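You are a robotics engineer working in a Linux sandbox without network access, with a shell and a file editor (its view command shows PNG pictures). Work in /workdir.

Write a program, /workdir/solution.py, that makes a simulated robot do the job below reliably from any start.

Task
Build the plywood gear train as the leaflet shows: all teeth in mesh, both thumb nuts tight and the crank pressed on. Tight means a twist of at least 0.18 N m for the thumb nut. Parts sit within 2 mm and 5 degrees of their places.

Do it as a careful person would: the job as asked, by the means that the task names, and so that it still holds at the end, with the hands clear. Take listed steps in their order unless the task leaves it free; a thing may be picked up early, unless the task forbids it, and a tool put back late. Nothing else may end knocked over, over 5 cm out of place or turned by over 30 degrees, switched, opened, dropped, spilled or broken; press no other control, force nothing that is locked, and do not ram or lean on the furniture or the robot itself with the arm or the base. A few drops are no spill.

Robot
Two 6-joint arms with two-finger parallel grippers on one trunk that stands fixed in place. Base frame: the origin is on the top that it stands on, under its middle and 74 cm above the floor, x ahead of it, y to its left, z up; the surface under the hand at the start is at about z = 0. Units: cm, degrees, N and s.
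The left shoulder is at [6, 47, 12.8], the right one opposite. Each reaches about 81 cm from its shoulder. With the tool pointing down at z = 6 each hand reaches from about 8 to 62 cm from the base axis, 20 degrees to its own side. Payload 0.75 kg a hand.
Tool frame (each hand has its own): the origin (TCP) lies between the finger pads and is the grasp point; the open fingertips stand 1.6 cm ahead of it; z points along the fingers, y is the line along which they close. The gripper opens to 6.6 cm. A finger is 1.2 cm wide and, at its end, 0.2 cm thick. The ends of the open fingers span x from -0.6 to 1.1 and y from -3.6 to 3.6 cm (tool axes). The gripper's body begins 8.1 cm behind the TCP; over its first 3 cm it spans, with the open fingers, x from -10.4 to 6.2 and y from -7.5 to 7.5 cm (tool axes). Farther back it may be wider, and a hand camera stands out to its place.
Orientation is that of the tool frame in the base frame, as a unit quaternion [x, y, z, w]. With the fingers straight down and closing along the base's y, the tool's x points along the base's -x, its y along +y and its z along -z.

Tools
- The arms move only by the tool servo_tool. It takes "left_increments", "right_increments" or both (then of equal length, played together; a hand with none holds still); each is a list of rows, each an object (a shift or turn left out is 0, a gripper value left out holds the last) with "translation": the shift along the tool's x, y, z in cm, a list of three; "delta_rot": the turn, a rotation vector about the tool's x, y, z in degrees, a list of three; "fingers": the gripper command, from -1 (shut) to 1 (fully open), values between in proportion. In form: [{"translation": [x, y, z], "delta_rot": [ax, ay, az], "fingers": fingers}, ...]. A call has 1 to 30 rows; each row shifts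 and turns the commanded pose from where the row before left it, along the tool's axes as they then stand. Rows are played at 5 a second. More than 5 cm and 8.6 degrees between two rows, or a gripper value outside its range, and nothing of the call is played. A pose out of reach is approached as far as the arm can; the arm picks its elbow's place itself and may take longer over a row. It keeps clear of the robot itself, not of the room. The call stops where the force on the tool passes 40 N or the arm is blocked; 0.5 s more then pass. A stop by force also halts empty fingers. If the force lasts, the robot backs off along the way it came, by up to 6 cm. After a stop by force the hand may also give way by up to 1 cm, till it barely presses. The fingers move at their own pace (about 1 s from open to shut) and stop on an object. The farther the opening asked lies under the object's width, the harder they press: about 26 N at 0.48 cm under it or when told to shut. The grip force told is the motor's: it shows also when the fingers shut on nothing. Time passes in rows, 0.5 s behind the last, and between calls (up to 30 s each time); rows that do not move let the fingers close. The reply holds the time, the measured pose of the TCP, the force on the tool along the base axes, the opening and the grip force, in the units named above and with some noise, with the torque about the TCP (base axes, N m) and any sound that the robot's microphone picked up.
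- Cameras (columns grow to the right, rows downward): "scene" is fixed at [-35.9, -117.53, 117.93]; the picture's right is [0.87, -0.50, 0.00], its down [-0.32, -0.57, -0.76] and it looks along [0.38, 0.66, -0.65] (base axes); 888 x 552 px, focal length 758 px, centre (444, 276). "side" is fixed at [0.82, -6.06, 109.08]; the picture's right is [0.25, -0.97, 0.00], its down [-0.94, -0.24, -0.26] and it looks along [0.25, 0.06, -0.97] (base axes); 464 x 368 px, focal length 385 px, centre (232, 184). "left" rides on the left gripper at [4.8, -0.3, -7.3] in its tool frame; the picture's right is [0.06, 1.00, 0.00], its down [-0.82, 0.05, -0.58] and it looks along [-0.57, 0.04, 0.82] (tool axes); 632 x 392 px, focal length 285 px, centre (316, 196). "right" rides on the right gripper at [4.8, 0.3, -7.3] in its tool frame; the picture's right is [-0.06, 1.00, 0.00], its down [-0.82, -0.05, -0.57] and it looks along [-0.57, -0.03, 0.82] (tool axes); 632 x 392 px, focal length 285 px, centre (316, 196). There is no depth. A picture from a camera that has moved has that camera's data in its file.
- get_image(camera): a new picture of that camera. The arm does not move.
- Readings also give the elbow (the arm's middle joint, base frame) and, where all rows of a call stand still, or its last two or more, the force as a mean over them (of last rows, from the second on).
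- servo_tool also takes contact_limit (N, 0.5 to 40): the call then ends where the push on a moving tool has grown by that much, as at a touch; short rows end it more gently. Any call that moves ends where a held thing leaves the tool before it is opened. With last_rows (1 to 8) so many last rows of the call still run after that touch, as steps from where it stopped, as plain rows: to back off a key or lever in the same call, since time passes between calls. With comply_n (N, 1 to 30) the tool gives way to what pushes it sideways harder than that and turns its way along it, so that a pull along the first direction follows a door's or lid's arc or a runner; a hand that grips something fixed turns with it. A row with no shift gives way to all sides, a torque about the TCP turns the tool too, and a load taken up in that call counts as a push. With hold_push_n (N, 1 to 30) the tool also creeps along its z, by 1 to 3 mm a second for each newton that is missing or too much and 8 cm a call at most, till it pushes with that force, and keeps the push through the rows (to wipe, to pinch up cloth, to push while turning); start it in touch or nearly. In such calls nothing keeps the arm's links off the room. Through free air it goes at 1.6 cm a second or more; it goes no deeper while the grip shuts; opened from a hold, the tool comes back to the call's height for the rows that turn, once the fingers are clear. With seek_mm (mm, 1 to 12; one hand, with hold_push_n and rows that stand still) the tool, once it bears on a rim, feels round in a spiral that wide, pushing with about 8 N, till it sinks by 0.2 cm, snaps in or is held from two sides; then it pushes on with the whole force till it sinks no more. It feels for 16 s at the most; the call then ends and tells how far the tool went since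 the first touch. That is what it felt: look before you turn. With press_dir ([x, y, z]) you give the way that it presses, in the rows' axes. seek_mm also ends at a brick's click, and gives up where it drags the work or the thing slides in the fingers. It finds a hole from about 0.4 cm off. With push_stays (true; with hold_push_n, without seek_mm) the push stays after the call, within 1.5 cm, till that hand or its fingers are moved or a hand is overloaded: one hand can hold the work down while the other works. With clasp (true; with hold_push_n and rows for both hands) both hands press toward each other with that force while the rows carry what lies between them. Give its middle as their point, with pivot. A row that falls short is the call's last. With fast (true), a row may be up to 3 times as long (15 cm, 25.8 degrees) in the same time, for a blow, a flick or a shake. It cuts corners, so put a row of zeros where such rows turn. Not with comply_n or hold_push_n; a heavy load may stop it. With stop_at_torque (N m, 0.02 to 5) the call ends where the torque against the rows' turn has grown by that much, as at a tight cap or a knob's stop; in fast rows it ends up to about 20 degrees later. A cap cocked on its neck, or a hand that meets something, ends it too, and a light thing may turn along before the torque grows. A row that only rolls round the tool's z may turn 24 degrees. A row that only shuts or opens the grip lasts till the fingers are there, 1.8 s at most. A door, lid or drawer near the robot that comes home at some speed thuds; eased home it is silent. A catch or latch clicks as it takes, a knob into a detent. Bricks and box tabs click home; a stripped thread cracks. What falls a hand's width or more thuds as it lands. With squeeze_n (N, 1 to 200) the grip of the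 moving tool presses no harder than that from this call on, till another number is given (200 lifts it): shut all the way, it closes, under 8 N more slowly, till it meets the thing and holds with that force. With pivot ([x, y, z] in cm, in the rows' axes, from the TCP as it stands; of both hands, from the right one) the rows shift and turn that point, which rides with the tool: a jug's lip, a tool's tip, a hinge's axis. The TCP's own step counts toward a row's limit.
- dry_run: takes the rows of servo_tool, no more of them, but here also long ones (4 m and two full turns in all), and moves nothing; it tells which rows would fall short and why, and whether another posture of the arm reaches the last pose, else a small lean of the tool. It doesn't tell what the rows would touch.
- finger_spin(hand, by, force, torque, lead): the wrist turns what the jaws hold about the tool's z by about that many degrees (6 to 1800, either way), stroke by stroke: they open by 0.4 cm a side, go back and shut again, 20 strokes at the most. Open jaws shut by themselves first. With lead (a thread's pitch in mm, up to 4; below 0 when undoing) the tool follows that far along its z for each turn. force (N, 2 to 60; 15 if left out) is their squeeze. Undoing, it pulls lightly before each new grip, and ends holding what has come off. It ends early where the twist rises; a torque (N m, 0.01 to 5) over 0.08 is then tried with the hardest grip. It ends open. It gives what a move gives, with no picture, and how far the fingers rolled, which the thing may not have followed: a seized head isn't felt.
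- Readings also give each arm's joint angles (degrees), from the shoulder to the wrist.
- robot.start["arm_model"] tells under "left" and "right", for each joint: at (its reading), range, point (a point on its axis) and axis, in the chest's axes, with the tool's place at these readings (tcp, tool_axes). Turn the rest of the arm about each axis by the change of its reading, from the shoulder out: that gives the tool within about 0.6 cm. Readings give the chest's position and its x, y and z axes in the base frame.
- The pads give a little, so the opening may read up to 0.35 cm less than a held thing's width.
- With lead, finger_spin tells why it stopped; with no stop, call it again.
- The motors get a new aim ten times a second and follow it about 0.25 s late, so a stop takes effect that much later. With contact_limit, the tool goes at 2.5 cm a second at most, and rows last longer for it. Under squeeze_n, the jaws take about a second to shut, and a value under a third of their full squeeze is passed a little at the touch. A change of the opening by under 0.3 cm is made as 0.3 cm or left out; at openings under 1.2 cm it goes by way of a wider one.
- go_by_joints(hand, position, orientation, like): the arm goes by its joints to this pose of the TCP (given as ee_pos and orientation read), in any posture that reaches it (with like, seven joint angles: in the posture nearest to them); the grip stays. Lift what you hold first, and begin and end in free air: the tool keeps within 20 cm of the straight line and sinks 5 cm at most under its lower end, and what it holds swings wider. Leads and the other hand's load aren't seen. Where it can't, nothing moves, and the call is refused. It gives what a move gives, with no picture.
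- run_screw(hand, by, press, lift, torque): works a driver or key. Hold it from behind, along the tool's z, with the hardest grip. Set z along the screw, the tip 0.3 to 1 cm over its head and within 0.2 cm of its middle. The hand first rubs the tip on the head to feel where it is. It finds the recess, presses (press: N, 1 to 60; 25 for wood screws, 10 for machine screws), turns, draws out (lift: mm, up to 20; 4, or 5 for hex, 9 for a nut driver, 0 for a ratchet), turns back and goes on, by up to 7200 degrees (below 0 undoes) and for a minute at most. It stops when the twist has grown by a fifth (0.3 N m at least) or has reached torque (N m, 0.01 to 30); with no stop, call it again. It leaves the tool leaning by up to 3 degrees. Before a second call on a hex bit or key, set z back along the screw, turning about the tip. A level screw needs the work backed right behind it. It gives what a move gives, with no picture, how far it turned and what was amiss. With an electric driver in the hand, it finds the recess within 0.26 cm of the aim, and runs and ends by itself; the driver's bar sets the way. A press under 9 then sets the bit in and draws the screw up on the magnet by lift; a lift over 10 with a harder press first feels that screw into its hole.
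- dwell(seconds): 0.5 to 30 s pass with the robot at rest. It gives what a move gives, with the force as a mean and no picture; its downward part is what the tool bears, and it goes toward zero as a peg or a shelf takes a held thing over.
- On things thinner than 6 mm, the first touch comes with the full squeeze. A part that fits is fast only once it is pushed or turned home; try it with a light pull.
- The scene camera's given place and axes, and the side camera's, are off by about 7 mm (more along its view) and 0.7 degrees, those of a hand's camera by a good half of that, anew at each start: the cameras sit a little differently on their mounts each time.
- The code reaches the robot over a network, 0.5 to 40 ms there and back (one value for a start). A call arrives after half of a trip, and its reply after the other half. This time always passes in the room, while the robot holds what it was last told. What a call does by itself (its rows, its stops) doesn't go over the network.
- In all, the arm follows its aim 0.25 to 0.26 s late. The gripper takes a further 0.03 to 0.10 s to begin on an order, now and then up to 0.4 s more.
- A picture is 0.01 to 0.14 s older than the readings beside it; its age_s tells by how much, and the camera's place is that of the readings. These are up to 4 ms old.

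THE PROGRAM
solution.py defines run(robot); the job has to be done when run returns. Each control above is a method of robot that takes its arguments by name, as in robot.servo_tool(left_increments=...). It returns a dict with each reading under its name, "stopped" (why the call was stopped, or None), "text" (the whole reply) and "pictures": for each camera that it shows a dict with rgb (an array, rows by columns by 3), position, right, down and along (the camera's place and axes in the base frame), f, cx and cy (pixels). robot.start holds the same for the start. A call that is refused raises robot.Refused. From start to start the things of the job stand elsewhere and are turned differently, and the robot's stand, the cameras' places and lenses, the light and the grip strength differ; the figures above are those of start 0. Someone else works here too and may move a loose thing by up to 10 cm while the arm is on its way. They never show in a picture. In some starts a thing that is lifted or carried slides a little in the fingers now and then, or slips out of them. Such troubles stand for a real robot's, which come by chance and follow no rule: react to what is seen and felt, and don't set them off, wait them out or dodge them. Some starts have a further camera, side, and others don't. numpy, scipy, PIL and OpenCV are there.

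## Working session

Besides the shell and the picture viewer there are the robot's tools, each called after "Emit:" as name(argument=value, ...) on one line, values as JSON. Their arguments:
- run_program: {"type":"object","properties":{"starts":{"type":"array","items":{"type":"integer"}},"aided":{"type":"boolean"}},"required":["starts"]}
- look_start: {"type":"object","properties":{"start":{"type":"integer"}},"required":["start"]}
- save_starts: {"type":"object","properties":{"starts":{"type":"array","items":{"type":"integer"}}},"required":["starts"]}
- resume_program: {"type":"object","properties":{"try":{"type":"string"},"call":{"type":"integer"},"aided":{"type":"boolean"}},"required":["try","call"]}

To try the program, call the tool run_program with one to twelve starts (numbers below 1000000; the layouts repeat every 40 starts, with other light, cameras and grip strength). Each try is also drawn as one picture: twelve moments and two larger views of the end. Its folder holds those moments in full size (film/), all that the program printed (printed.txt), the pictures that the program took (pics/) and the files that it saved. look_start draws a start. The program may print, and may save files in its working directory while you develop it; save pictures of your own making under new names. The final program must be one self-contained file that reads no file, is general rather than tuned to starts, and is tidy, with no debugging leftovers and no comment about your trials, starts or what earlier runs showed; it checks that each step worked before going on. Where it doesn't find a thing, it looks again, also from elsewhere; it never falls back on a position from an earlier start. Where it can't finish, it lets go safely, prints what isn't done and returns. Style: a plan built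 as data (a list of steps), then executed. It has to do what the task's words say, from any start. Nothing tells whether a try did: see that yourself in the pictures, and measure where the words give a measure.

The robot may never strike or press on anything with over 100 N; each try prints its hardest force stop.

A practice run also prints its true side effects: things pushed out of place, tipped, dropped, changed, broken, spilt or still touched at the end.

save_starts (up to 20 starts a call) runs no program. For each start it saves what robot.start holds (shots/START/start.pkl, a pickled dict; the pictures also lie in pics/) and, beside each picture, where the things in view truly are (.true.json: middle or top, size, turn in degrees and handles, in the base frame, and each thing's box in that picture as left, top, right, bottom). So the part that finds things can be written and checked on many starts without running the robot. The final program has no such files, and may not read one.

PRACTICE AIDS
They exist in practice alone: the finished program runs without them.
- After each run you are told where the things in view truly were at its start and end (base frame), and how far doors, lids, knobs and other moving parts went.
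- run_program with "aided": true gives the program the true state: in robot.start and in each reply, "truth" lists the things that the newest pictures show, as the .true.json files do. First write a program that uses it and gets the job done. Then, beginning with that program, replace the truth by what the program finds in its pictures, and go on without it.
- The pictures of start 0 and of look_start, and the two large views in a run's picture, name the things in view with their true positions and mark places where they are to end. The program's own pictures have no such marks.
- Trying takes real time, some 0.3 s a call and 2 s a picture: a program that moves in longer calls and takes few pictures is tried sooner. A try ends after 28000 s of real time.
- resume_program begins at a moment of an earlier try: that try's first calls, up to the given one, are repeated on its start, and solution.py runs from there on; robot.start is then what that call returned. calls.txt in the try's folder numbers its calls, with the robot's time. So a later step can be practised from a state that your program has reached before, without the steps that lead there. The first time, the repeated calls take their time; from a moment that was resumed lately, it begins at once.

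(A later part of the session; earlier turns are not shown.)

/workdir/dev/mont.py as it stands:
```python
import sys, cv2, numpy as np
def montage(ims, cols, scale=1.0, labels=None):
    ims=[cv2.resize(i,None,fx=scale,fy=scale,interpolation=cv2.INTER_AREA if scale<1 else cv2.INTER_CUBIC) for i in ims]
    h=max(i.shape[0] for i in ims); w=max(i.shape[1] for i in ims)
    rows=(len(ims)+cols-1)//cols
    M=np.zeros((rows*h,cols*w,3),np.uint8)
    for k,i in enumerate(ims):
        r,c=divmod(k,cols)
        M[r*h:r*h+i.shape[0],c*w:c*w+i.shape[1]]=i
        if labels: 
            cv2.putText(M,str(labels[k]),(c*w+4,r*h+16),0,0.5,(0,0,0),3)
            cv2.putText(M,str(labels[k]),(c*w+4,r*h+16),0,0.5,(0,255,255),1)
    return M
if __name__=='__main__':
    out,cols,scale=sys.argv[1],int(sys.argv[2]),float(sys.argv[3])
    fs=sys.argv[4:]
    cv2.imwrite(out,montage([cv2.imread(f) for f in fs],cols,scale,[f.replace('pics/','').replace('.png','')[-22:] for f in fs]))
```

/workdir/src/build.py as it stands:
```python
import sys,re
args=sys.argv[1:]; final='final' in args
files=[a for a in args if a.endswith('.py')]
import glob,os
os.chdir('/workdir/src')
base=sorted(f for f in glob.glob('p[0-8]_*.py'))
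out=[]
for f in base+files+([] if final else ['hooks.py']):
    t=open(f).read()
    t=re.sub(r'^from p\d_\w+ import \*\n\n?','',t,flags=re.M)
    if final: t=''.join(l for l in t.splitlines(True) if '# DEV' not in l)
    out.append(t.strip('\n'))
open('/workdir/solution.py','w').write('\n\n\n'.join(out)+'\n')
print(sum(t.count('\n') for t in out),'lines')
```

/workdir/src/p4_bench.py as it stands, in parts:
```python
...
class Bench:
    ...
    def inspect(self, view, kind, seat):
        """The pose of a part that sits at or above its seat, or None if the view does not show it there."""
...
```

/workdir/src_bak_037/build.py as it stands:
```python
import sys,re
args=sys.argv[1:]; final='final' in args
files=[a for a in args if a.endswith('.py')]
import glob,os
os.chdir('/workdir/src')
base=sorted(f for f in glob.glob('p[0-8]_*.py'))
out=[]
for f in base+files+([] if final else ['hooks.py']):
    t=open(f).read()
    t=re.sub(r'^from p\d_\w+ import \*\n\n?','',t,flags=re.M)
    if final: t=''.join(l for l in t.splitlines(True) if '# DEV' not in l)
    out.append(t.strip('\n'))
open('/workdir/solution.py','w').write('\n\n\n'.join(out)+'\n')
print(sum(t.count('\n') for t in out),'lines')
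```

```bash
cd /workdir; cat src/p4*.py src/p5*.py
```

```text
from p3_arm import *

# ---------------------------------------------------------------- what lies where

NEEDED = {"pillar": 2, "thumb nut": 2}


class Bench:
    """What the cameras have shown of the plate, the leaflet and the parts."""

    def __init__(self):
        self.plate = self.leaflet = self.rest = None
        self.noted, self.loose, self.mounted = [], [], []
        self.stirred = set()  # kinds of which a loose part has been moved, and so may have fallen

    def obstacles(self, but=None):
        solids = FIXTURES + [item for part in self.loose + self.mounted if part is not but for item in part.solids]
        for body, pose in ((PLATE + PLATE_TABS, self.plate), (LEAFLET, self.leaflet), (BRIDGE_REST, self.rest)):
            solids += placed(body, pose) if pose is not None else []
        return solids

    def find_plate(self, shots):
        """Finds the plate from each arm's shots, and with it how each hand is misread."""
        sights = []
        patches = [find_patch(list(map(arm.view_of, shots[arm])), "plate", PLATE_TOP, 15.4, 27) for arm in shots]
        for arm, tried in zip(shots, (patches, patches[::-1])):
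            for shot, patch in product(shots[arm], tried):
                if patch is None or sights and sights[-1][1] is shot.reading:
                    continue
                tip = frame(shot.reading[:3, 3])
                model = inv(tip) @ patch @ frame((2.5, -0.5, 0))
                fit = Fit(arm.view_of(shot), [(PLATE, model, False)], tip, [2, 2, 0.7, 4, 4, 4], (40, 24, 12, 6, 3))
                DEBUG("plate0", fit.view, fit, None)  # DEV
                if fit.support > 0.7 and fit.count > 380:
                    sights.append((arm, shot.reading, fit.pose @ model, fit.covariance))
        if {sight[0] for sight in sights} != set(shots):
            return
        first = sights[0][2]
        plate = frame((*first[:2, 3], PLATE_TOP), turn(Z, heading(first[:3, 0])))
        # What the turned wrists do not explain is an error in the plate's place.
        rows, errors, weights = [np.diag([0.15] * 3 + [20] * 6)], [np.zeros(9)], np.r_[[3] * 3, [120] * 3]
        for arm, reading, seen, _ in sights:
            row = np.zeros((6, 9))
            row[:2, :2], row[:, 2] = np.eye(2), np.r_[cross(Z, reading[:3, 3] - plate[:3, 3]), Z]
            column = 3 + 3 * list(shots).index(arm)
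            row[3:, column:column + 3] = Posture(arm.shoulder, reading).wrist_axes
            rows.append(row * weights[:, None])
            errors.append(difference(plate @ inv(seen) @ reading, reading) * weights)
        x, y, yaw = np.linalg.lstsq(np.vstack(rows), np.concatenate(errors), rcond=None)[0][:3]
        self.plate = nudged(plate, np.array([-x, -y, 0, 0, 0, -yaw]))
        for arm, reading, seen, covariance in sights:
            arm.misreading.learn(reading, self.plate @ inv(seen) @ reading, covariance)

    def find_leaflet(self, views):
        patch = find_patch(views, "paper", 0, 3, 42, but=placed(PLATE[:1], self.plate))
        if patch is not None:
            self.leaflet = patch @ frame((-1.5, 0, 0))

    def locate(self, arm, shot):
        """The view of a shot, set right by the plate and what is mounted on it if enough of them shows."""
        view, tool = arm.view_of(shot), arm.true_pose(shot.reading)
        tip, held = frame(tool[:3, 3]), placed(arm.held.kind.body, tool @ arm.hold) if arm.held else []
        model = [(PLATE, inv(tip) @ self.plate, False)]
        model += [(part.kind.body, inv(tip) @ part.pose, 0 < part.kind.period < 360) for part in self.mounted]
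        fit = Fit(view, model, tip, [0.4, 0.4, 0.4, 1, 1, 1], (14, 7, 3), held)
        DEBUG("locate", view, fit, None)  # DEV
        if fit.support < 0.5 or fit.count < 50:
            return view
        LOG('  locate', fit.count, round(fit.support, 2), difference(tip, fit.pose) * [1, 1, 1, 57, 57, 57], np.degrees(fit.spins[abs(fit.spins) > 0.002]))  # DEV
        for part, spin in zip(self.mounted, fit.spins[1:]):
            if length(part.pose[:3, 3] - view.eye) < 24:
                part.pose = spun(part.pose, np.degrees(spin))
        correction = tip @ inv(fit.pose)
        arm.misreading.learn(shot.reading, correction @ tool, fit.covariance)
        return view.seen_from(correction @ view.pose)

    def ground(self, view, pixel, height):
        """Where a mark so high above the plate or the table lies."""
        point = view.on_level(pixel, PLATE_TOP + height)
        if PLATE[0].room(carry(inv(self.plate), [point]) * (1, 1, 0) - Z * 0.5)[0] < 0:
            return point
        return view.on_level(pixel, height)

    def guesses(self, view, kind, pixel, area):
        """The poses worth trying for a part whose first mark is a patch in the picture."""
        colours, marks = zip(*kind.marks)
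        steps = np.arange(-7, 8) * 0.08 * np.sqrt(kind.patch) / 2
        shifts = np.array([(x, y, 0) for x in steps for y in steps])
        for rest in kind.rests + kind.spills * (kind in self.stirred):
            point = self.ground(view, pixel, carry(rest, marks[0])[2])
            local = carry(inv(view.pose), point)
            size = area * local[2] ** 3 / length(local) / view.f ** 2 / kind.patch
            if not (0.3 < size < 2.0 and -4 < point[0] < 68 and abs(point[1]) < 64 and length(local) < 60):
                continue
            if hidden(point[None], view.eye, self.backdrop(), 0.1).any():
                continue
            spins = np.arange(0, (kind.period or 1) if stance(rest) else 360, 4.5 if stance(rest) or marks[1:] else 20)
            poses = [frame(axes=turn(Z, spin)) @ rest for spin in spins]
            poses = [shifted(pose, point - carry(pose, marks[0])) for pose in poses]
            points = np.array([carry(pose, marks) for pose in poses])[:, None] + shifts[:, None]
            scores = np.mean([view.vote(points[:, :, k], colour) for k, colour in enumerate(colours)], axis=0)
            scores -= 0.05 * np.linalg.norm(shifts, axis=1)
            best = scores.max(1)
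            for k in np.argsort(-best) if len(spins) < 20 else np.argsort(-best)[:9:3]:
                if best[k] > 0.12:
                    yield shifted(poses[k], shifts[scores[k].argmax()])

    def backdrop(self):
        """Solids whose colours could be taken for a loose part's."""
        solids = FIXTURES + placed(PLATE[1:], self.plate) + [item for part in self.mounted for item in part.solids]
        return solids + (placed(LEAFLET, shifted(self.leaflet, X)) if self.leaflet is not None else [])

    def propped(self, kind, fits, best):
        """The best of some fits, or a clearly better one in which a part that may have fallen lies askew."""
        if kind not in self.stirred or best.support > 0.8:
            return best
        starts = [fit.pose for fit in sorted(fits, key=lambda fit: -fit.merit)[:4]]
        tips = [np.zeros(6), *(np.r_[0.6 * Z, 0.2 * axis] for axis in (X, Y, -X, -Y))]
        fits = [fit_body(best.view, kind.body, nudged(pose, tip), [1, 1, 1, 10, 10, 8], (12, 8, 5, 3), best.blockers)
                for pose, tip in product(starts, tips)]
        fits = [fit for fit in fits if abs(Part(kind, fit.pose).floor - Part(kind, best.pose).floor) < 0.6]
        return max([best] + fits, key=lambda fit: fit.merit * (1.3 if fit is best else 1))

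    def sightings(self, view, kinds):
        """What looks like loose parts of these kinds in a view. Where two kinds suit, both are trusted less."""
        found, blockers = [], placed(PLATE, self.plate) + [item for part in self.mounted for item in part.solids]
        for kind in kinds:
            for pixel, area in view.blobs(kind.marks[0][0]):
                fits = []
                for guess in self.guesses(view, kind, pixel, area):
                    reach = int(np.clip(0.9 * view.f / length(guess[:3, 3] - view.eye), 5, 16))
                    fits.append(fit_body(view, kind.body, guess, [0.8, 0.8, 0.25, 1, 1, 8], (reach, 4), blockers))
                if fits:
                    best = self.propped(kind, fits, max(fits, key=lambda fit: fit.merit))
                    fit = fit_body(view, kind.body, best.pose, [0.5, 0.5, 0.15, 0.7, 0.7, 5], (4, 3), blockers)
                    DEBUG('sight', view, fit, kind)  # DEV
                    if convincing(fit):
                        found.append(Part(kind, fit.pose, fit.support - length(fit.pose[:3, 3] - view.eye) / 100))
        rivals = [max((other.trust for other in found if other.kind is not part.kind and overlap(part, other)),
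                      default=-1) for part in found]
        return [replace(part, trust=part.trust - 1.5 * max(0, rival + 0.2 - part.trust))
                for part, rival in zip(found, rivals)]

    def tumbles(self, part):
        """The other ways in which a part might lie at its place."""
        mark = part.kind.marks[0][1]
        middle = carry(part.pose, mark) * (1, 1, 0) + Z * PLATE_TOP * (part.floor > 1.5)
        for rest, spin in product(part.kind.rests + part.kind.spills, range(0, 360, 24)):
            pose = frame(axes=turn(Z, spin)) @ rest
            yield shifted(pose, middle - carry(pose, mark) * (1, 1, 0))

    def refit(self, view, part):
        """Looks for a loose part close to where it is thought to lie. Returns whether it is there."""
        kind, blockers = part.kind, self.obstacles(but=part)[len(FIXTURES):]
        blockers = [(solid, pose) for solid, pose in blockers if length(pose[:3, 3] - part.pose[:3, 3]) < 15]
        poses = [spun(part.pose, spin) for spin in wrap(np.arange(0, kind.period % 360 or 1, 6), kind.period or 360)]
        fits = [fit_body(view, kind.body, pose, [0.8, 0.8, 0.3, 1, 1, 5], (20, 10, 4), blockers) for pose in poses]
        best = max(fits, key=lambda fit: fit.merit)
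        if kind in self.stirred and kind.spills:
            fits += [fit_body(view, kind.body, pose, [0.8, 0.8, 0.3, 2, 2, 10], (20, 10, 4), blockers)
                     for pose in self.tumbles(part)]
        best = self.propped(kind, fits, max(fits, key=lambda fit: fit.merit * (1.15 if fit is best else 1)))
        fit = fit_body(view, kind.body, best.pose, [0.4, 0.4, 0.3, 1, 1, 4], (5, 3), blockers)
        DEBUG("refit", view, fit, kind)  # DEV
        LOG('  refit', stance(fit.pose), fit.count, round(fit.support, 2), difference(fit.pose, part.pose) * [1, 1, 1, 57, 57, 57], fit.pose[:3, 3])  # DEV
        if not convincing(fit) or abs(Part(kind, fit.pose).floor - part.floor) > 0.8:
            return False
        swapped = kind.reversible and fit.pose[:3, 2] @ part.pose[:3, 2] < -0.5
        part.pose = fit.pose @ kind.end_for_end if swapped else fit.pose
        return True

    def inspect(self, view, kind, seat):
        """The pose of a part that sits at or above its seat, or None if the view does not show it there."""
        others = [part for part in self.mounted if part.kind is not kind or apart(part.pose, seat)[0] > 3]
        blockers = placed(PLATE, self.plate) + [item for part in others for item in part.solids]
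        spins = wrap(np.arange(0, kind.period % 360 or 1, 9), kind.period or 360)
        fits = [fit_body(view, kind.body, shifted(spun(seat, spin), rise * Z), [0.08, 0.08, 0.4, 1, 1, 6], (10, 5, 3),
                         blockers) for rise in (0, 0.6, 1.2) for spin in spins]
        fit = max(fits, key=lambda fit: fit.support)
        DEBUG("inspect", view, fit, kind)  # DEV
        LOG('  inspect', fit.count, round(fit.support, 2), difference(fit.pose, seat) * [1, 1, 1, 57, 57, 57])  # DEV
        return fit.pose if fit.support > 0.55 and fit.count > 25 else None

    def wanted(self):
        """How many parts of each kind are yet to be mounted."""
        counts = {kind: NEEDED.get(name, 1) - sum(part.kind is kind for part in self.mounted)
                  for name, kind in KINDS.items()}
        return {kind: count for kind, count in counts.items() if count > 0}

    def missing(self):
        """The kinds of which fewer parts have been seen well than are wanted."""
        seen = [part.kind for part in self.loose if part.trust > 0.2]
        return [kind for kind, count in self.wanted().items() if seen.count(kind) < count]

    def register(self, view):
        """Takes note of the loose parts in a view."""
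        self.noted += self.sightings(view, self.wanted())
        self.sort_out()

    def sort_out(self):
        """Takes the best seen of all that was noted to be the loose parts, as far as they have room."""
        wanted, self.loose = self.wanted(), []
        for part in sorted(self.noted, key=lambda part: -part.trust - 0.04 * part.kind.radius):
            if wanted.get(part.kind) and not any(overlap(part, other) for other in self.loose):
                wanted[part.kind] -= 1
                self.loose.append(part)
                if part.kind.name == "bridge" and (self.rest is None or abs(part.floor - 1.4) < 0.3):
                    self.rest = part.pose

    def lay(self, part):
        """Takes note of a part that a hand has let go."""
        self.noted.append(replace(part, trust=1.0))
        self.sort_out()

    def forget(self, part):
        """Strikes out all sightings of a part at its place."""
        self.stirred.add(part.kind)
        self.noted = [other for other in self.noted if not (other.kind is part.kind and overlap(part, other))]
        self.loose = [other for other in self.loose if other in self.noted]


def convincing(fit):
    return fit.count > 22 and fit.support > (0.6 if fit.count < 100 else 0.5)


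def overlap(part, other):
    """Whether two parts would lie in each other."""
    for a, b in ((part, other), (other, part)):
        middle = carry(b.pose, [b.kind.marks[0][1]])
        for solid, pose in a.solids:
            level = middle * (1, 1, 0) + Z * carry(pose, Z * np.mean(solid.span))[2]
            if solid.room(carry(inv(pose), level))[0] < 0.7:
                return True
    return False
from p4_bench import *

# ---------------------------------------------------------------- choosing grips and ways

TRAVEL = 9.3       # height that the hand and its load keep on their way
BACK_OFF = 6.0     # from so far behind its grip the hand looks at a part
TABLE = [block((-100, 200), (-200, 200), (-50, -0.1))]
TILTS = (0, 10, 20, 30, 40, 47, -12, -22, -30)
LEANS = {1: 0, 0: 19, -1: 100}  # by a part's stance: how far from upright it may be let go to come down better


def clearance(poses, points, obstacles):
    """For each pose of the tool, the least room between points that ride with it and the obstacles, up to 9 cm."""
    cloud = np.vstack([carry(pose, points) for pose in poses])
    low, high, room = cloud.min(0), cloud.max(0), np.full(len(cloud), 9.0)
    for solid, pose in obstacles:
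        if np.maximum(low - pose[:3, 3], pose[:3, 3] - high)[:2].max() < solid.radius + 9:
            room = np.minimum(room, solid.room(carry(inv(pose), cloud)))
    return room.reshape(len(poses), -1).min(1)


def raised(tool, points):
    """The tool's pose at the height for travelling."""
    return shifted(tool, Z * max(0.0, TRAVEL - carry(tool, points)[:, 2].min()))


def backed(tool, distance):
    return tool @ frame((0, 0, -distance))


def grips(part, pinch, tilt):
    """Poses of the tool that hold a part as it lies."""
    level = replace(part, pose=inv(part.lean) @ part.pose)
    place, (low, high) = carry(level.pose, pinch.at), pinch.heights
    base = part.lean @ frame((*place[:2], level.floor), turn(Z, heading(level.pose[:3, 0 if pinch.stance else 2])))
    low = low if part.floor > 0.85 else max(low, 0.12)
    depth, (cosine, sine, _) = min(0.65, (high - low) / 2), np.abs(radial(np.radians(tilt)))
    pad = np.array([pinch.across, 0, FINGERTIP[2] - depth])
    point = Z * (low + depth * cosine + 0.49 * sine)
    return [base @ frame(point - attitude(yaw, tilt) @ pad, attitude(yaw, tilt)) for yaw in pinch.yaws]


def cheapest(arm, tools, opening, obstacles, load=(), approach=(0,), margin=1.0, floor=0.0):
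    """The cost of the easiest of some poses of the tool, and its number; the cost is infinite if none will do."""
    hand, costs = hand_points(opening), np.full(len(tools), np.inf)
    points = np.vstack([hand, *load])
    for k, tool in enumerate(tools):
        posture = Posture(arm.shoulder, tool)
        if posture.possible(margin) and all(Posture(arm.shoulder, raised(backed(tool, back), points)).possible(margin)
                                            for back in {0, approach[-1]}):
            costs[k] = ((posture.roll / 110) ** 2 + (posture.twist / 50) ** 2 + angle_between(tool[:3, 2], -Z) / 20
                        + max(0, posture.span - 52) / 5 + apart(tool, arm.reading)[1] / 150
                        + sum(3 * np.exp(-length(np.divide(apart(tool, other), (3, 40))) ** 2) for other in arm.shunned))
    chosen = np.flatnonzero(np.isfinite(costs))
    if len(chosen):
        poses = [backed(tools[k], back) for k in chosen for back in approach]
        room = clearance(poses, hand, obstacles + placed(TABLE, frame(floor * Z)) + BODY_ROOM)
        room = room.reshape(len(chosen), -1).min(1)
        costs[chosen] += np.where(room < 0.6 * margin - 0.3, np.inf, 6 * np.maximum(0, 1.2 - room))
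    return costs.min(), int(costs.argmin())


@dataclass
class Transfer:
    """How one arm brings a part to one of some goals."""
    arm: Arm
    part: Part
    pinch: Pinch
    tilt: float = 0.0
    cost: float = 0.0
    hold: np.ndarray = None
    goals: list = None
    goal: np.ndarray = None  # the easiest of them

    def grip(self, obstacles, margin=0.0):
        """The cost of the best grip on the part where it now lies, and that grip."""
        tools, floor = grips(self.part, self.pinch, self.tilt), min(self.part.floor, 0)
        cost, k = cheapest(self.arm, tools, self.pinch.opening, obstacles, (), (0, 3, BACK_OFF), margin, floor)
        return cost + self.pinch.cost, tools[k]


def transfers(arms, part, obstacles, tilts, margin=1.0):
    """The ways to take a part, the easiest first."""
    options = []
    for arm, pinch, tilt in product(arms, part.pinches, tilts):
        cost, tool = Transfer(arm, part, pinch, tilt).grip(obstacles, margin)
        if np.isfinite(cost):
            options.append(Transfer(arm, part, pinch, tilt, cost, part.hold_in(tool, pinch)))
    return sorted(options, key=lambda option: option.cost)


def best_transfer(options, goals, obstacles):
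    """The easiest of the ways to take a part that also gets it to a goal, or None."""
    best = None
    for option in options:
        if best and option.cost > best.cost:
            break
        tools, load = [goal @ inv(option.hold) for goal in goals], carry(option.hold, option.part.kind.points)
        cost, k = cheapest(option.arm, tools, option.pinch.opening, obstacles, [load])
        if option.cost + cost < (best.cost if best else np.inf):
            best = replace(option, cost=option.cost + cost, goals=goals, goal=goals[k])
    return best


def steep(options):
    """Of the ways to take a part, those from which the hand can turn it as far as it is to be righted."""
    return [option for option in options if angle_between(option.hold[:3, 2], -Z) < LEANS[option.pinch.stance] + 51]


def poses_at(spot, kind, attitudes, step):
    """Poses in which a part touches the table at a spot, facing this way or that."""
    return [frame(spot - Z * (kind.points @ axes[2]).min(), turn(Z, spin) @ axes)
            for spin in range(0, 360, step) for axes in attitudes]


def righted_poses(part, spot):
    """Poses in which a part may be let go at a spot to stand, or, if it is upside down, to stay on its side."""
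    lean = LEANS[stance(part.pose)]
    return poses_at(spot, part.kind, [turn(X, angle) for angle in {-lean, lean}], 15)


def lying_poses(part, spot):
    """Poses in which a part lies at a spot as it lies now."""
    return poses_at(spot, part.kind, [levelled(part.pose)[:3, :3]], 30)


def free_spots(part, goal, arms, obstacles):
    """Free places on the table, those first that suit the arm nearest to the part and the one nearest to its goal."""
    spots = np.array([(x, y, 0) for x in range(8, 58, 3) for y in range(-42, 43, 3)], float)
    room = clearance(list(map(frame, spots)), [0.1 * Z], obstacles) - part.kind.radius
    users = [min(arms, key=lambda arm: length(arm.shoulder - pose[:3, 3])) for pose in (part.pose, goal)]
    costs = np.linalg.norm(spots - goal[:3, 3], axis=1) / 8 - (0 if part.upright else room / 2)
    for arm in users:
        costs += np.maximum(0, np.abs(np.linalg.norm(spots - arm.shoulder, axis=1) - 40) - 8) ** 2 / 8
    return [spots[k] for k in np.argsort(costs) if room[k] > 2.5]


def plan_transfer(arms, part, goals, tilts, obstacles):
    """The next transfer of a part: to a goal, or to a free spot from which it gets there more easily. Or None."""
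    def onward(pose, allowed):
        moved = Part(part.kind, levelled(pose))
        return transfers(arms, replace(moved, pose=shifted(moved.pose, -Z * moved.floor)), obstacles, allowed)

    def righting(spot):
        """Transfers that leave the part standing at a spot, each with the cost of the whole way."""
        poses, found = righted_poses(part, spot), []
        for targets in [[pose] for pose in poses] if part.kind.period == 360 else [poses]:
            first = best_transfer(steep(options), targets, obstacles)
            second = first and best_transfer(onward(first.goal, tilts), goals, obstacles)
            if second or first and not part.upright:
                found.append((first.cost + (second.cost if second else 10), first))
        return found

    def relaying(spot):
        """Likewise, transfers that lay a fallen part where it can be righted."""
        found = []
        for pose in lying_poses(part, spot):
            first = best_transfer(options, [pose], obstacles)
            second = first and steep(onward(pose, (40, -30)))
            if second:
                found.append((first.cost + 2 * second[0].cost, first))
        return found

    options = transfers(arms, part, obstacles, TILTS) or transfers(arms, part, obstacles, TILTS, 0.2)
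    direct = best_transfer([option for option in options if part.upright and option.tilt in tilts], goals, obstacles)
    if direct and (direct.cost < 5 or part.kind.name == "bridge"):
        return direct
    spots = free_spots(part, goals[0], arms, obstacles)
    plans = [(direct.cost - 4, direct)] if direct else []
    plans += sum(islice(filter(None, map(righting, spots[:60] if part.upright else spots[:160:2])), 4), [])
    if not plans and not part.upright:
        plans = sum(islice(filter(None, map(relaying, spots[:120:3])), 5), [])
    return min(plans, key=lambda plan: plan[0])[1] if plans else None


def way_to(arm, goal, obstacles):
    """Poses that lead a hand and its load to a goal: up, across, and down."""
    points = np.vstack([hand_points(FULL_OPENING)] + ([carry(arm.hold, arm.held.kind.points)] if arm.held else []))
    tall = [(solid, pose) for solid, pose in obstacles + BODY_ROOM if solid.span[1] > 8]
    ends = [raised(pose, points) for pose in (arm.pose, goal)]
    enough, ways = min(2.5, clearance(ends, points, tall).min() - 0.2), []
    for pull, lift in ((0, 0), (0, 4), (6, 0), (6, 5), (12, 5), (-6, 5), (12, 12), (18, 8)):
        vias = [arm.from_polar(arm.polar(end) + (0, -pull, lift, 0, 0, 0)) for end in ends] if pull or lift else []
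        way = [ends[0], *vias, ends[1]]
        poses = [pose for start, end in zip(way, way[1:]) for pose in arm.route(start, end)]
        room = min(clearance(poses, points, tall).min(), enough)
        room -= 3 * (not all(Posture(arm.shoulder, pose).possible(0.3) for pose in poses[2:-2]))
        room -= max(0, TRAVEL - 0.8 - min(carry(pose, points)[:, 2].min() for pose in poses))
        ways.append((room, way))
        if room >= enough:
            break
    way = [arm.pose] + max(ways, key=lambda item: item[0])[1] + [goal]
    return [pose for before, pose in zip(way, way[1:-1]) if max(apart(before, pose)) > 0.3] + [goal]
```

```bash
cd /workdir; cat src/p6*.py
```

```text
from p5_ways import *

# ---------------------------------------------------------------- the job


@dataclass
class Step:
    """Something to do with a part on a peg. Its seat is the height of its underside above the plate."""
    action: str
    part: str
    peg: str
    seat: float = 0.0
    tilts: tuple = (0, 10, 20, -12)  # of the hand that mounts it
    spin: float = None               # the way it faces on the plate, if that is given
    mesh: tuple = None               # its teeth, the gear that they engage, and that gear's teeth
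    threaded: bool = False

    def __str__(self):
        return f"{self.action} the {self.part} on the {self.peg}"


PLAN = [
    Step("mount", "short spacer", "middle axle"),
    Step("mount", "tall spacer", "right axle"),
    Step("mount", "yellow gear", "left axle"),
    Step("mount", "blue gear", "front axle", mesh=(14, "yellow gear", 20)),
    Step("mount", "green gear", "middle axle", 1.1, mesh=(20, "yellow gear", 10)),
    Step("mount", "red gear", "right axle", 2.2, mesh=(18, "green gear", 10)),
    Step("mount", "pillar", "left stud"),
    Step("mount", "pillar", "right stud"),
    Step("mount", "bridge", "studs", 4.1, tilts=(0, 10, 20, 30), spin=0),
    Step("mount", "thumb nut", "left stud", 4.7, tilts=(0,), threaded=True),
    Step("tighten", "thumb nut", "left stud", 4.7),
    Step("mount", "thumb nut", "right stud", 4.7, tilts=(0,), threaded=True),
    Step("tighten", "thumb nut", "right stud", 4.7),
    Step("mount", "crank", "shaft", 3.05, tilts=(0, 10), spin=-90),
    Step("press", "crank", "shaft", 3.05, spin=-90),
]

# Where the left hand looks from, as x, y, yaw and tilt; the right hand mirrors it.
LOOKOUTS = [(28, 48, -85, 0), (29, 35, -85, 0), (28, 22, -80, 0), (24, 9, -80, 0), (12, 24, 0, -12)]
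MORE_LOOKOUTS = [(44, 42, 0, 8), (44, 22, 0, 8), (32, 16, 0, 0), (20, 12, 0, 0), (14, 6, -80, 0), (4, 22, -70, 0),
                 (24, 40, 0, -12)]
PARKING = (28, 47, 0, 0)
SEATED, TIGHT = 0.08, 0.21  # twists of a nut in N m, beyond the wrist's friction
SWING = 150                 # the wrist rolls so far to either side in a stroke
PITCH = 0.1                 # of the studs' thread


class Job:
    def __init__(self, robot):
        self.robot, self.bench = robot, Bench()
        self.arms = [Arm(robot, side) for side in ("left", "right")]
        self.out = list(self.arms)  # the arms that are not parked

    # ------------------------------------------------------------ getting about

    def station(self, arm, stop, height):
        x, y, yaw, tilt = stop
        return frame((x, y * arm.sign, height), attitude(yaw * arm.sign, tilt))

    def park(self, arm):
        arm.move(*way_to(arm, self.station(arm, PARKING, 22), self.bench.obstacles()))
        self.out.remove(arm)

    def travel(self, arm, goal, **options):
        for other in [other for other in self.out if other is not arm]:
            self.park(other)
        self.out = [arm]
        arm.move(*way_to(arm, goal, self.bench.obstacles()), **options)

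    def look(self, arm):
        """The view from where a hand stands. The hand learns from it where it is and how it holds its part."""
        shot = arm.photograph()
        if arm.held and not arm.refit_hold(shot):
            raise Trouble(f"the {arm.held.kind.name} is not in the hand as it should be")
        return self.bench.locate(arm, shot)

    # ------------------------------------------------------------ finding things

    def tour(self, arm, stops):
        for stop in stops:
            self.travel(arm, self.station(arm, stop, 26), opening=FULL_OPENING)
            yield arm.photograph()

    def survey(self):
        bench, shots = self.bench, {}
        for arm in self.arms[::-1]:
            shots[arm] = list(self.tour(arm, LOOKOUTS))
            arm.calibrate(shots[arm])
        bench.find_plate(shots)
        if bench.plate is None:
            for arm in self.arms:
                shots[arm] += self.tour(arm, MORE_LOOKOUTS[2:5])
            bench.find_plate(shots)
        if bench.plate is None:
            raise Trouble("the plate was not found")
        views = [bench.locate(arm, shot) for arm in self.arms for shot in shots[arm]]
        bench.find_leaflet(views)
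        for view in views:
            bench.register(view)
        self.search(MORE_LOOKOUTS)
        LOG('survey', bench.plate[:2, 3], [(p.kind.name, p.pose[:3, 3].round(1).tolist(), round(float(p.trust), 2)) for p in bench.loose])  # DEV

    def search(self, stops):
        """Looks from one place after another for as long as a part is missing."""
        for arm in sorted(self.arms, key=lambda arm: arm not in self.out):
            for stop in stops:
                if not self.bench.missing():
                    return
                LOG('search', [k.name for k in self.bench.missing()])  # DEV
                self.travel(arm, self.station(arm, stop, 26), opening=FULL_OPENING)
                self.bench.register(self.look(arm))

    def look_round(self, arm):
        """Looks for what is missing, first from several sides about the place where a hand is."""
        for part in self.bench.noted:
            part.trust = min(part.trust, 0.3 + 0.1 * part.trust)
        tools = [frame(arm.pose[:3, 3] * (1, 1, 0) + turn(Z, yaw) @ (-7, 0, 21), attitude(yaw, tilt))
                 for yaw in range(0, 360, 30) for tilt in (-6, 12)]
        while tools:
            cost, k = cheapest(arm, tools, FULL_OPENING, self.bench.obstacles())
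            if not np.isfinite(cost):
                break
            self.travel(arm, tools[k], opening=FULL_OPENING)
            self.bench.register(self.look(arm))
            tools = [tool for tool in tools if self.bench.missing() and apart(tool, tools[k])[1] > 80]
        self.search(LOOKOUTS + MORE_LOOKOUTS)

    # ------------------------------------------------------------ taking and setting down

    def check_on(self, arm, part, tool):
        """Looks where exactly a part lies that a hand is about to take with some pose of its tool."""
        if not self.bench.refit(self.look(arm), part):
            self.bench.forget(part)
            arm.shunned.append(tool)
            raise Trouble(f"the {part.kind.name} is no longer where it was")

    def take(self, transfer):
        """Takes a part up. Returns False if it turns out to lie so that a new plan is needed."""
        arm, part, bench = transfer.arm, transfer.part, self.bench
        pinch, planned = transfer.pinch, replace(part)
        _, tool = transfer.grip(bench.obstacles(part))
        self.travel(arm, backed(tool, BACK_OFF), opening=pinch.opening)
        self.check_on(arm, part, tool)
        cost, tool = transfer.grip(bench.obstacles(part))
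        if not np.isfinite(cost) or not part.lies_like(planned):
            return False
        arm.move(backed(tool, 4), tool, step=1.5)
        self.check_on(arm, part, tool)
        if not part.lies_like(planned):
            arm.move(backed(tool, BACK_OFF), step=2)
            return False
        tool = min(grips(part, pinch, transfer.tilt), key=lambda grip: apart(grip, tool)[1])
        if arm.settle(tool, [FINGERTIP], 0.12, upward=0.6) < 0.4:
            arm.set_fingers(0)
        LOG('  closed', arm.opening, pinch.width)  # DEV
        if abs(arm.opening - pinch.width + 0.15) > 0.5:
            arm.set_fingers(pinch.opening)
            arm.shunned.append(tool)
            raise Trouble(f"the hand did not get hold of the {part.kind.name}")
        arm.held, arm.hold = part, part.hold_in(arm.pose, pinch)
        bench.forget(part)
        bench.forget(planned)
        arm.shift(2 * Z)
        return True

    def let_go(self, arm):
        part = arm.held
        arm.set_fingers(min(arm.opening + 1.5, FULL_OPENING))
        part.pose, arm.held = arm.pose @ arm.hold, None
        return part

    def choose(self, arm, goals):
        """The goal to which a hand brings its part most easily."""
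        cost, k = cheapest(arm, [goal @ inv(arm.hold) for goal in goals], min(arm.opening + 1.5, FULL_OPENING),
                           self.bench.obstacles(), [carry(arm.hold, arm.held.kind.points)], margin=0)
        if not np.isfinite(cost):
            raise Trouble(f"the {arm.side} hand cannot get there with the {arm.held.kind.name}")
        return goals[k]

    def set_down(self, arm, goals):
        goal = self.choose(arm, goals)
        self.travel(arm, shifted(goal, 2.5 * Z) @ inv(arm.hold))
        shot = arm.photograph()
        arm.refit_hold(shot)
        self.bench.locate(arm, shot)
        arm.move(shifted(goal, -0.05 * Z) @ inv(arm.hold), step=0.8)
        part = self.let_go(arm)
        part.pose = levelled(part.pose)
        part.pose = shifted(part.pose, Z * (Part(part.kind, goal).floor - part.floor))
        self.bench.lay(part)
        arm.move(backed(arm.pose, BACK_OFF), step=2)

    # ------------------------------------------------------------ mounting

    def goals(self, step):
        """The poses in which a step's part may end."""
        seat = self.bench.plate @ frame((*PEGS[step.peg][:2], step.seat))
        if step.spin is not None:
            return [spun(seat, step.spin)]
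        if not step.mesh:
            return [spun(seat, spin) for spin in range(0, 360, 12)]
        teeth, name, other_teeth = step.mesh
        other = inv(seat) @ next(part.pose for part in self.bench.mounted if part.kind.name == name)
        towards = heading(other[:3, 3])
        phase = (towards + 180 - heading(other[:3, 0])) * other_teeth / 360
        return [spun(seat, towards + (k + phase - 0.5) * 360 / teeth) for k in range(teeth)]

    def aim(self, arm, step, height, slack=0.0):
        """The pose of the tool that holds its part at a height over the plate, in line with the nearest goal.

        Within slack of that line the part stays where it is."""
        held = arm.pose @ arm.hold
        goal = min(self.goals(step), key=lambda goal: apart(goal, held)[1])
        if not arm.held.kind.period:
            goal = spun(goal, heading(inv(goal)[:3, :3] @ held[:3, 0]))
        aside = (held - goal)[:3, 3] * (1, 1, 0)
        return shifted(goal, unit(aside) * min(length(aside), slack) + Z * (height - step.seat)) @ inv(arm.hold)

    def height(self, arm):
        """Of the held part's underside over the plate."""
        return (arm.pose @ arm.hold)[2, 3] - PLATE_TOP

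    def sink(self, arm, step, height):
        """Inches the held part down past a height, as long as it follows. Returns whether it gets there."""
        for k in range(4):
            before = self.height(arm)
            slack = 0.12 * (before < PEGS[step.peg][2] - 0.3)
            arm.inch(self.aim(arm, step, max(height - 0.35, before - 0.75), slack), arm.hold[:3, 3])
            LOG('  sink', round(self.height(arm) - height, 2), (arm.pose @ arm.hold)[:2, 3] - self.goals(step)[0][:2, 3], arm.force)  # DEV
            if self.height(arm) < height or k and self.height(arm) > before - 0.12:
                break
        return self.height(arm) < height

    def seen_level(self, arm):
        """Whether the held part is seen to be level, as it is when a peg is in its bore."""
        self.look(arm)
        LOG('  level', round(angle_between((arm.pose @ arm.hold)[:3, 2], Z), 1), round(self.height(arm), 2))  # DEV
        return angle_between((arm.pose @ arm.hold)[:3, 2], Z) < 6

    def thread(self, arm, step, feel):
        """Tries to get the held part onto the tip of its peg, with feel also by feeling round. Returns whether it is on."""
        tip = PEGS[step.peg][2]
        entered = tip - (0.3 if step.threaded else 0.5)
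        arm.move(self.aim(arm, step, tip + 0.7), step=0.6)
        self.look(arm)
        arm.settle(self.aim(arm, step, tip + 0.35), carry(arm.hold, arm.held.kind.points), 0.08)
        if not self.sink(arm, step, entered) and feel and self.seen_level(arm) and self.height(arm) > entered + 0.1:
            arm.push(6, seek_mm=3)
            LOG('  seek', round(self.height(arm) - tip, 2), (arm.pose @ arm.hold)[:2, 3] - self.goals(step)[0][:2, 3])  # DEV
        return self.seen_level(arm) and self.height(arm) < entered + 0.1

    def lower(self, arm, step):
        """Lowers the held part along its peg. Returns whether it gets to its seat.

        Teeth that land on teeth, and a second bore that lands on its stud, are rocked in about the bore that is on."""
        arm.move(self.aim(arm, step, step.seat + (1.0 if step.mesh else 0.4)), step=0.6)
        if step.mesh:
            self.look(arm)
            arm.settle(self.aim(arm, step, step.seat + 0.95, 0.12), carry(arm.hold, arm.held.kind.points), 0.1, 0.15)
        if self.sink(arm, step, step.seat + 0.2):
            return True
        if self.seen_level(arm) and self.height(arm) > step.seat + 0.2:
            bores = carry(arm.hold, arm.held.kind.bores)
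            lowest = bores[carry(arm.pose, bores)[:, 2].argmin()]
            arm.push(5, rocking=6 if step.mesh or len(bores) > 1 else 0, pivot=lowest.tolist())
            LOG('  pushed', round(self.height(arm) - step.seat, 2))  # DEV
        return self.seen_level(arm) and self.height(arm) < step.seat + 0.25

    def place(self, arm, step):
        """Brings the held part to its seat, a nut onto its thread. Returns whether it is then seen to sit there."""
        tip = PEGS[step.peg][2]
        for attempt in range(7):
            goal = self.choose(arm, self.goals(step))
            self.travel(arm, shifted(goal, Z * (tip + 2.2 - step.seat)) @ inv(arm.hold))
            self.look(arm)
            arm.heard = ""
            if self.thread(arm, step, attempt and step.peg != "studs") and (step.threaded or self.lower(arm, step)):
                break
            LOG('RETRY', step)  # DEV
            arm.shift(Z * (tip + 1.5 - self.height(arm)), step=0.6)
        else:
            raise Trouble(f"the {step.part} does not go onto the {step.peg}")
        if step.threaded:
            arm.roll(SWING - arm.posture.roll, 12, stop_at_torque=SEATED)
        self.let_go(arm)
        arm.shift(Z * max(tip + 1 - step.seat, 3), step=1.5)
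        return self.accept(arm, step)

    def accept(self, arm, step):
        """Takes note of the part that was left on a step's peg. Returns whether it is seen to sit right."""
        bench, kind, seat = self.bench, KINDS[step.part], self.goals(step)[0]
        seen = bench.inspect(self.look(arm), kind, seat)
        if seen is None:
            raise Trouble(f"the {step.part} is not to be seen on the {step.peg}")
        askew = step.spin is not None and apart(levelled(seen), seat)[1] > 3.5
        if askew or seen[2, 3] - seat[2, 3] > (0.85 if step.threaded else 0.25):
            bench.lay(Part(kind, seen))
            return False
        bench.mounted.append(Part(kind, frame((seen if step.threaded else seat)[:3, 3], levelled(seen)[:3, :3])))
        bench.stirred.discard(kind)
        return True

    def mount(self, step):
        """Brings a step's part to its seat or nearer to it. Returns whether the step is done."""
        bench, goals = self.bench, self.goals(step)
        parts = [part for part in bench.loose if part.kind.name == step.part]
        plans = (plan_transfer(self.arms, part, goals, step.tilts, bench.obstacles(part))
                 for part in sorted(parts, key=lambda part: -part.pose[1, 3]))
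        transfer = next(filter(None, plans), None)
        if transfer is None:
            for part in parts:
                bench.forget(part)
            raise Trouble(f"no way was found to bring the {step.part}" if parts else f"the {step.part} was not found")
        LOG('transfer', step.part, stance(transfer.part.pose), transfer.part.pose[:3, 3].round(1), transfer.arm.side, transfer.tilt, transfer.pinch.width, round(transfer.cost, 1), transfer.goals is goals)  # DEV
        if not self.take(transfer):
            return False
        if transfer.goals is goals:
            return self.place(transfer.arm, step)
        self.set_down(transfer.arm, transfer.goals)
        return False

    # ------------------------------------------------------------ fastening

    def reach_over(self, step):
        """Brings a hand over the part that is mounted on a step's peg. Returns the arm and the part."""
        seat = self.goals(step)[0]
        part = min((part for part in self.bench.mounted if part.kind.name == step.part),
                   key=lambda part: apart(part.pose, seat)[0])
        options = [(arm, *Transfer(arm, part, pinch).grip(self.bench.obstacles(part)))
                   for arm, pinch in product(self.arms, part.pinches)]
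        arm, _, tool = min(options, key=lambda option: option[1] + 3 * (option[0] not in self.out))
        if length((tool - arm.pose)[:2, 3]) > 1.5:
            self.travel(arm, backed(tool, 3), opening=part.kind.pinches[0].opening)
            self.look(arm)
        return arm, part

    def rise_and_check(self, arm, step, part):
        """Returns whether a part that a hand has worked on is seen to be down on its seat."""
        arm.shift(3 * Z)
        seat = frame(self.goals(step)[0][:3, 3], part.pose[:3, :3])
        seen = self.bench.inspect(self.look(arm), part.kind, seat)
        if seen is None:
            raise Trouble(f"the {step.part} is not to be seen on the {step.peg}")
        part.pose = levelled(seen)
        return seen[2, 3] - seat[2, 3] < 0.15

    def regrip(self, arm, nut, careful):
        """Rolls the open hand back and takes the nut anew. Returns the friction that was felt in the wrist."""
        pinch = nut.kind.pinches[0]
        arm.set_fingers(pinch.opening)
        if careful:
            arm.shift(Z * max(0.0, nut.pose[2, 3] + 2 - carry(arm.pose, FINGERTIP)[2]))
        arm.roll(-30 * round((SWING + arm.posture.roll) / 30))
        friction = abs(arm.torque)
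        if careful:
            self.look(arm)
        grip = frame(nut.pose[:3, 3] + Z * (FINGERTIP[2] + 0.5), attitude(heading(-arm.pose[:3, 0])))
        if arm.settle(grip, [FINGERTIP], 0.13, upward=0.9) > 0.35:
            arm.shift(2 * Z)
            self.look(arm)
            arm.settle(grip, [FINGERTIP], 0.13, upward=0.9)
        arm.set_fingers(0)
        arm.relax()
        return friction

    def twist(self, arm, friction):
        """Turns a nut that has met its seat on in small steps. Returns the twist that it has borne."""
        twists, width = [0.0, 0.0], arm.opening
        while len(twists) < 20 and max(twists[:-4], default=0) < 0.12 and arm.opening > width - 0.15:
            arm.roll(4, 2.5)
            twists.append(arm.torque - friction)
            LOG('   twist', round(arm.torque, 2), round(arm.posture.roll, 1), arm.opening)  # DEV
        return sorted(twists)[-2]

    def tighten(self, step):
        """Runs a nut down stroke by stroke and twists it. Returns whether it is felt and seen to be tight."""
        (arm, nut), frictions, seated = self.reach_over(step), [], False
        for stroke in range(16):
            slipped = arm.opening < nut.kind.pinches[0].width - 0.3
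            frictions.append(self.regrip(arm, nut, slipped or not stroke))
            if not seated:
                seated = "torque" in arm.roll(SWING - arm.posture.roll, 12, stop_at_torque=SEATED)
                LOG('  stroke', round(carry(arm.pose, FINGERTIP)[2] - 6.5, 2), round(arm.torque, 2), round(frictions[-1], 2), round(arm.posture.roll), arm.opening, self.robot.log[-1][2][arm.side + '_grip_force'], bool(seated))  # DEV
                nut.pose[2, 3] = max(PLATE_TOP + step.seat, nut.pose[2, 3] - PITCH * SWING / 180)
                continue
            twist = self.twist(arm, np.median(frictions))
            LOG('  twisted', round(twist, 2), np.median(frictions))  # DEV
            if twist > TIGHT:
                arm.set_fingers(nut.kind.pinches[0].opening)
                return self.rise_and_check(arm, step, nut)
            seated = twist > SEATED
        raise Trouble(f"the {step.part} does not come tight")

    def press(self, step):
        """Presses on the crank's hub with a fingertip either side of the shaft. Returns whether it is home."""
        arm, crank = self.reach_over(step)
        axes = attitude(heading(-arm.pose[:3, 0]))
        on_hub = frame(carry(crank.pose, Z * crank.kind.body[0].span[1]) - axes @ FINGERTIP, axes)
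        arm.settle(shifted(on_hub, Z), [FINGERTIP], 0.3, upward=1)
        arm.set_fingers(1.55)
        self.look(arm)
        arm.settle(shifted(on_hub, 0.3 * Z), [FINGERTIP], 0.07)
        for _ in range(2):
            arm.inch(shifted(on_hub, -0.1 * Z), FINGERTIP)
        LOG('  on hub', carry(inv(crank.pose), carry(arm.pose, FINGERTIP)), arm.force, arm.opening)  # DEV
        for newtons in (15, 22, 30):
            arm.push(newtons)
            LOG('  press', newtons, carry(inv(crank.pose), carry(arm.pose, FINGERTIP)), arm.force, arm.opening, arm.heard)  # DEV
            if "snap" in arm.heard:
                break
        return self.rise_and_check(arm, step, crank) and "snap" in arm.heard

    # ------------------------------------------------------------ carrying out a step

    def free_hand(self):
        """The working hand comes up and puts what it still holds aside or, for want of room, back. Returns its arm."""
        arm = self.out[-1]
        arm.play([{}] * 3)
        if arm.opening < 0.8:
            arm.held = None
        if not arm.held:
            arm.set_fingers(min(arm.opening + 1, FULL_OPENING))
            arm.move(backed(arm.pose, np.clip(TRAVEL - arm.pose[2, 3], 0, BACK_OFF)), step=1.5)
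        arm.shift(Z * max(0.0, TRAVEL + 3 - arm.pose[2, 3]))
        if arm.held:
            part, obstacles = Part(arm.held.kind, arm.pose @ arm.hold), self.bench.obstacles()
            spots = free_spots(part, part.pose, [arm], obstacles)
            self.set_down(arm, [pose for spot in spots[:6] for pose in lying_poses(part, spot)] or [arm.held.pose])
        return arm

    def recover(self, step):
        """Sees how things stand after trouble. Returns whether the step's part has ended on its seat after all."""
        arm = self.free_hand()
        if step.action == "mount" and length((arm.pose - self.goals(step)[0])[:2, 3]) < 5:
            with suppress(Trouble):
                return self.accept(arm, step)
        self.look_round(arm)
        return False

    def perform(self, step):
        troubles, upset = 0, False
        for _ in range(16):
            try:
                if self.recover(step) if upset else getattr(self, step.action)(step):
                    return
                upset = False
            except Trouble as trouble:
                LOG('TROUBLE', trouble)  # DEV
                troubles, upset = troubles + 1, True
                if troubles > 5:
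                    raise
        raise Trouble(f"the {step.part} does not stay in its place")

    def withdraw(self):
        """Frees and parks the hands."""
        with suppress(Exception):
            self.free_hand()
        for arm in list(self.out):
            with suppress(Trouble, self.robot.Refused):
                if arm.held:
                    self.let_go(arm)
                self.park(arm)


def run(robot):
    job, to_do = Job(robot), list(PLAN)
    try:
        job.survey()
        while to_do:
            job.perform(to_do[0])
            to_do.pop(0)
    except Exception as trouble:
        LOG(__import__('traceback').format_exc())  # DEV
        print(f"Stopped, because {trouble}. Not done:", "; ".join(map(str, to_do)))
    job.withdraw()
```

```bash
cd /workdir; python src/build.py; cat dev/sv2.py; cat dev/rs.py; cat src/hooks.py; ls runs | tail -15
```

```text
1967 lines
"""replays surveys through the current code: errors against the truth, false sightings, trust"""
from rp import *
from p6_job import *
import time
Job.search=lambda *a:None
for d in [d for a in sys.argv[1:] for d in sorted(glob.glob(f'/workdir/runs/{a}'))]:
    s=int(d.split('start')[1]); job=Job(Replay(d)); t=time.time()
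    job.survey(); b=job.bench; off=b.plate[:2,3]-((35,-10.5) if s%40==33 else LAY[s%40]['plate'][:2,3])
    truth=[(NAME.get(t['name'],t['name']),np.array(t['centre'][:2])) for t in LAY[s%40]['things']]
    ok=lambda p:any(n==p.kind.name and length(p.pose[:2,3]-off-c)<(3 if n=='crank' else 1.8) for n,c in truth)
    print(s,'missing',[k.name for k in b.missing()],'min trust %.2f'%min(p.trust for p in b.loose),'false',[(p.kind.name,round(float(p.trust),2),'LOOSE'*(p in b.loose)) for p in b.noted if not ok(p) and (p.trust>0.1 or p in b.loose)],f'{time.time()-t:.0f}s',flush=True)
"""replays the start of a logged run through the current code as a smoke test"""
from rp import *
import p6_job as J
J.LOGS[:]=[lambda *a:print(*a) if a[0] in('survey','transfer') or 'refit' in str(a[0]) else 0]
r=Replay('/workdir/runs/'+sys.argv[1])
try: J.run(r)
except End as e: print('end',e)
# DEV hooks
import pickle as _pickle, time as _time, traceback as _tb
_plain_run = run
class _Logged:
    def __init__(s, robot):
        s.r, s.start, s.Refused, s.log = robot, robot.start, robot.Refused, [('start', {}, _strip(robot.start))]
        s.t, s.ov, s.lines = 0, {}, []
    def __getattr__(s, name):
        def call(**kw):
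            try: reply = getattr(s.r, name)(**kw)
            except s.r.Refused as e:
                s.log.append((name, kw, {'refused': str(e)})); LOG('REFUSED', name, e); raise
            s.log.append((name, kw, _strip(reply))); s.t = reply.get('time_s', s.t)
            odd = {k: v for k, v in reply.items() if not k.startswith(('left', 'right', 'chest', 'text', 'pict', 'stopp', 'time', 'truth', 'taken', 'stops so', 'the '))}
            odd.pop('taken', 0); odd.pop('stops so far', 0)
            if odd: LOG('HEARD', odd)
            if 'out of reach' in reply['text']: LOG('REACH', reply['text'].split('out of reach')[1][38:130])
            if reply.get('stopped'): LOG('STOPPED', name, reply['stopped'])
            return reply
        return call
def _strip(reply):
    return {k: ({c: {a: b for a, b in p.items() if a != 'rgb'} for c, p in v.items()} if k == 'pictures' else v) for k, v in reply.items()}
def _log(*a):
    _ROBOT.lines.append(f'[{len(_ROBOT.log) - 1} {_ROBOT.t:.0f}s] ' + ' '.join(str(x) for x in a))
def _mark(tag, view, fit, kind):
    if tag not in ('sight', 'plate0') and hasattr(fit, 'debug'):
        _ROBOT.ov.setdefault(len(_ROBOT.log) - 1, []).append((tag, np.float32(fit.debug[0]), fit.debug[1]))
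def run(robot):
    global _ROBOT
    np.set_printoptions(precision=2, suppress=True, linewidth=200)
    _ROBOT = _Logged(robot); LOGS[:] = [_log]; HOOK[:] = [_mark]
    try: _plain_run(_ROBOT)
    except Exception: LOG(_tb.format_exc()); print(_tb.format_exc()[-400:])
    finally:
        print(sum('TROUBLE' in l for l in _ROBOT.lines), 'troubles')
        LOG('END cpu', round(_time.process_time()))
        _pickle.dump(_ROBOT.log, open('log.pkl', 'wb')); _pickle.dump(_ROBOT.ov, open('ov.pkl', 'wb'))
        open('dbg.txt', 'w').write('\n'.join(_ROBOT.lines) + '\n')
_states = {}
def _dump(job, label):
    P = lambda p: (p.kind.name, p.pose, p.trust)
    b = job.bench
    _states[len(_ROBOT.log) - 1 + _BASE[0]] = _pickle.dumps(dict(label=label, stirred=[k.name for k in b.stirred], plate=b.plate, leaflet=b.leaflet, rest=b.rest, loose=[P(p) for p in b.loose], noted=[P(p) for p in b.noted if p not in b.loose], mounted=[P(p) for p in b.mounted],
        out=[a.side for a in job.out], arms=[dict(mis=dict(a.misreading.__dict__), mount=a.mount, white=a.white, aim=a.aim, hold=a.hold, held=a.held and P(a.held)) for a in job.arms]))
    _pickle.dump(_states, open('states.pkl', 'wb')); LOG('STATE', len(_ROBOT.log) - 1 + _BASE[0], label)
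_BASE = [0]
def _wrap(name):
    plain = getattr(Job, name)
    def method(job, *a):
        if job.bench.plate is not None: _dump(job, f'{name} {a[-1]}')
        return plain(job, *a)
    setattr(Job, name, method)
for _n in ('mount', 'place', 'tighten', 'press'):
    if hasattr(Job, _n): _wrap(_n)
def resumed(robot, folder, call):
    s = _pickle.loads(_pickle.load(open(f'/workdir/runs/{folder}/states.pkl', 'rb'))[call]); _BASE[0] = call
    robot.start = {**robot.dwell(seconds=0.5), 'pictures': _pickle.load(open('/workdir/shots/0/start.pkl', 'rb'))['pictures']}
    job = Job(robot); b = job.bench; P = lambda p: Part(KINDS[p[0]], *p[1:])
    b.plate, b.leaflet, b.rest, b.loose, b.mounted = s['plate'], s['leaflet'], s['rest'], [P(p) for p in s['loose']], [P(p) for p in s['mounted']]
    b.noted = b.loose + [P(p) for p in s.get('noted', [])]
    b.stirred = {KINDS[n] for n in s.get('stirred', [])}
    job.out = [a for a in job.arms if a.side in s['out']]
    for a, d in zip(job.arms, s['arms']):
        a.misreading.__dict__.update(d['mis']); a.mount, a.white, a.aim, a.hold, a.held = d['mount'], d['white'], d['aim'], d['hold'], d['held'] and P(d['held'])
    return job
034_start45
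035_start45
036_start45
037_start45
037_start47
037_start48
037_start50
037_start51
037_start52
037_start53
037_start54
037_start55
037_start58
037_start65
037_start85
```

```bash
cd /workdir/dev; time python sv2.py '037_start58' '037_start47'; python rs.py 037_start58 2>&1 | tail -5 | cut -c1-600; python - <<'E'
import sys; sys.path.insert(0,'.')
from mont import montage
import inspect; print(inspect.signature(montage))
E
ls ../shots/168/pics
```

```text
58 missing ['pillar'] min trust 0.27 false [('short spacer', 0.31, '')] 18s
47 missing ['green gear'] min trust 0.19 false [] 17s
survey [ 35.06 -10.63] [('bridge', [47.0, -11.4, 1.6], 0.5), ('crank', [28.1, -46.7, 1.0], 0.54), ('thumb nut', [45.7, -28.0, 0.0], 0.59), ('thumb nut', [40.7, -37.6, -0.1], 0.59), ('pillar', [41.4, -47.0, -0.2], 0.56), ('short spacer', [12.6, -6.3, -0.2], 0.56), ('yellow gear', [50.7, 30.0, -0.0], 0.41), ('red gear', [22.3, -32.5, -0.0], 0.42), ('tall spacer', [22.2, -7.0, 0.0], 0.53), ('pillar', [27.8, -57.2, -0.0], 0.53), ('blue gear', [22.8, 16.9, -0.2], 0.43), ('green gear', [39.9, 17.1, -0.1], 0.34)]
transfer short spacer 1 [12.6 -6.3 -0.2] right 0 2.0 1.9 True
end 53
(ims, cols, scale=1.0, labels=None)
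000_left.json
000_left.png
000_left.true.json
000_right.json
000_right.png
000_right.true.json
000_scene.json
000_scene.png
000_scene.true.json
000_side.json
000_side.png
000_side.true.json
real	0m41.560s
user	0m40.804s
sys	0m0.601s
```

```bash
cd /workdir/dev; python - <<'E'
import sys; sys.path.insert(0,'.')
from mont import montage
from PIL import Image
import numpy as np
ims=[np.array(Image.open(f'../shots/{s}/pics/000_{c}.png').convert('RGB')) for s in (168,182,147,127,167,100) for c in ('left','right')]
m=montage(ims,4,0.6,[f'{s}{c}' for s in (168,182,147,127,167,100) for c in 'lr'])
print(type(m))
(m if hasattr(m,'save') else Image.fromarray(m)).save('../tmp/m.png')
E
```

```text
<class 'numpy.ndarray'>
```

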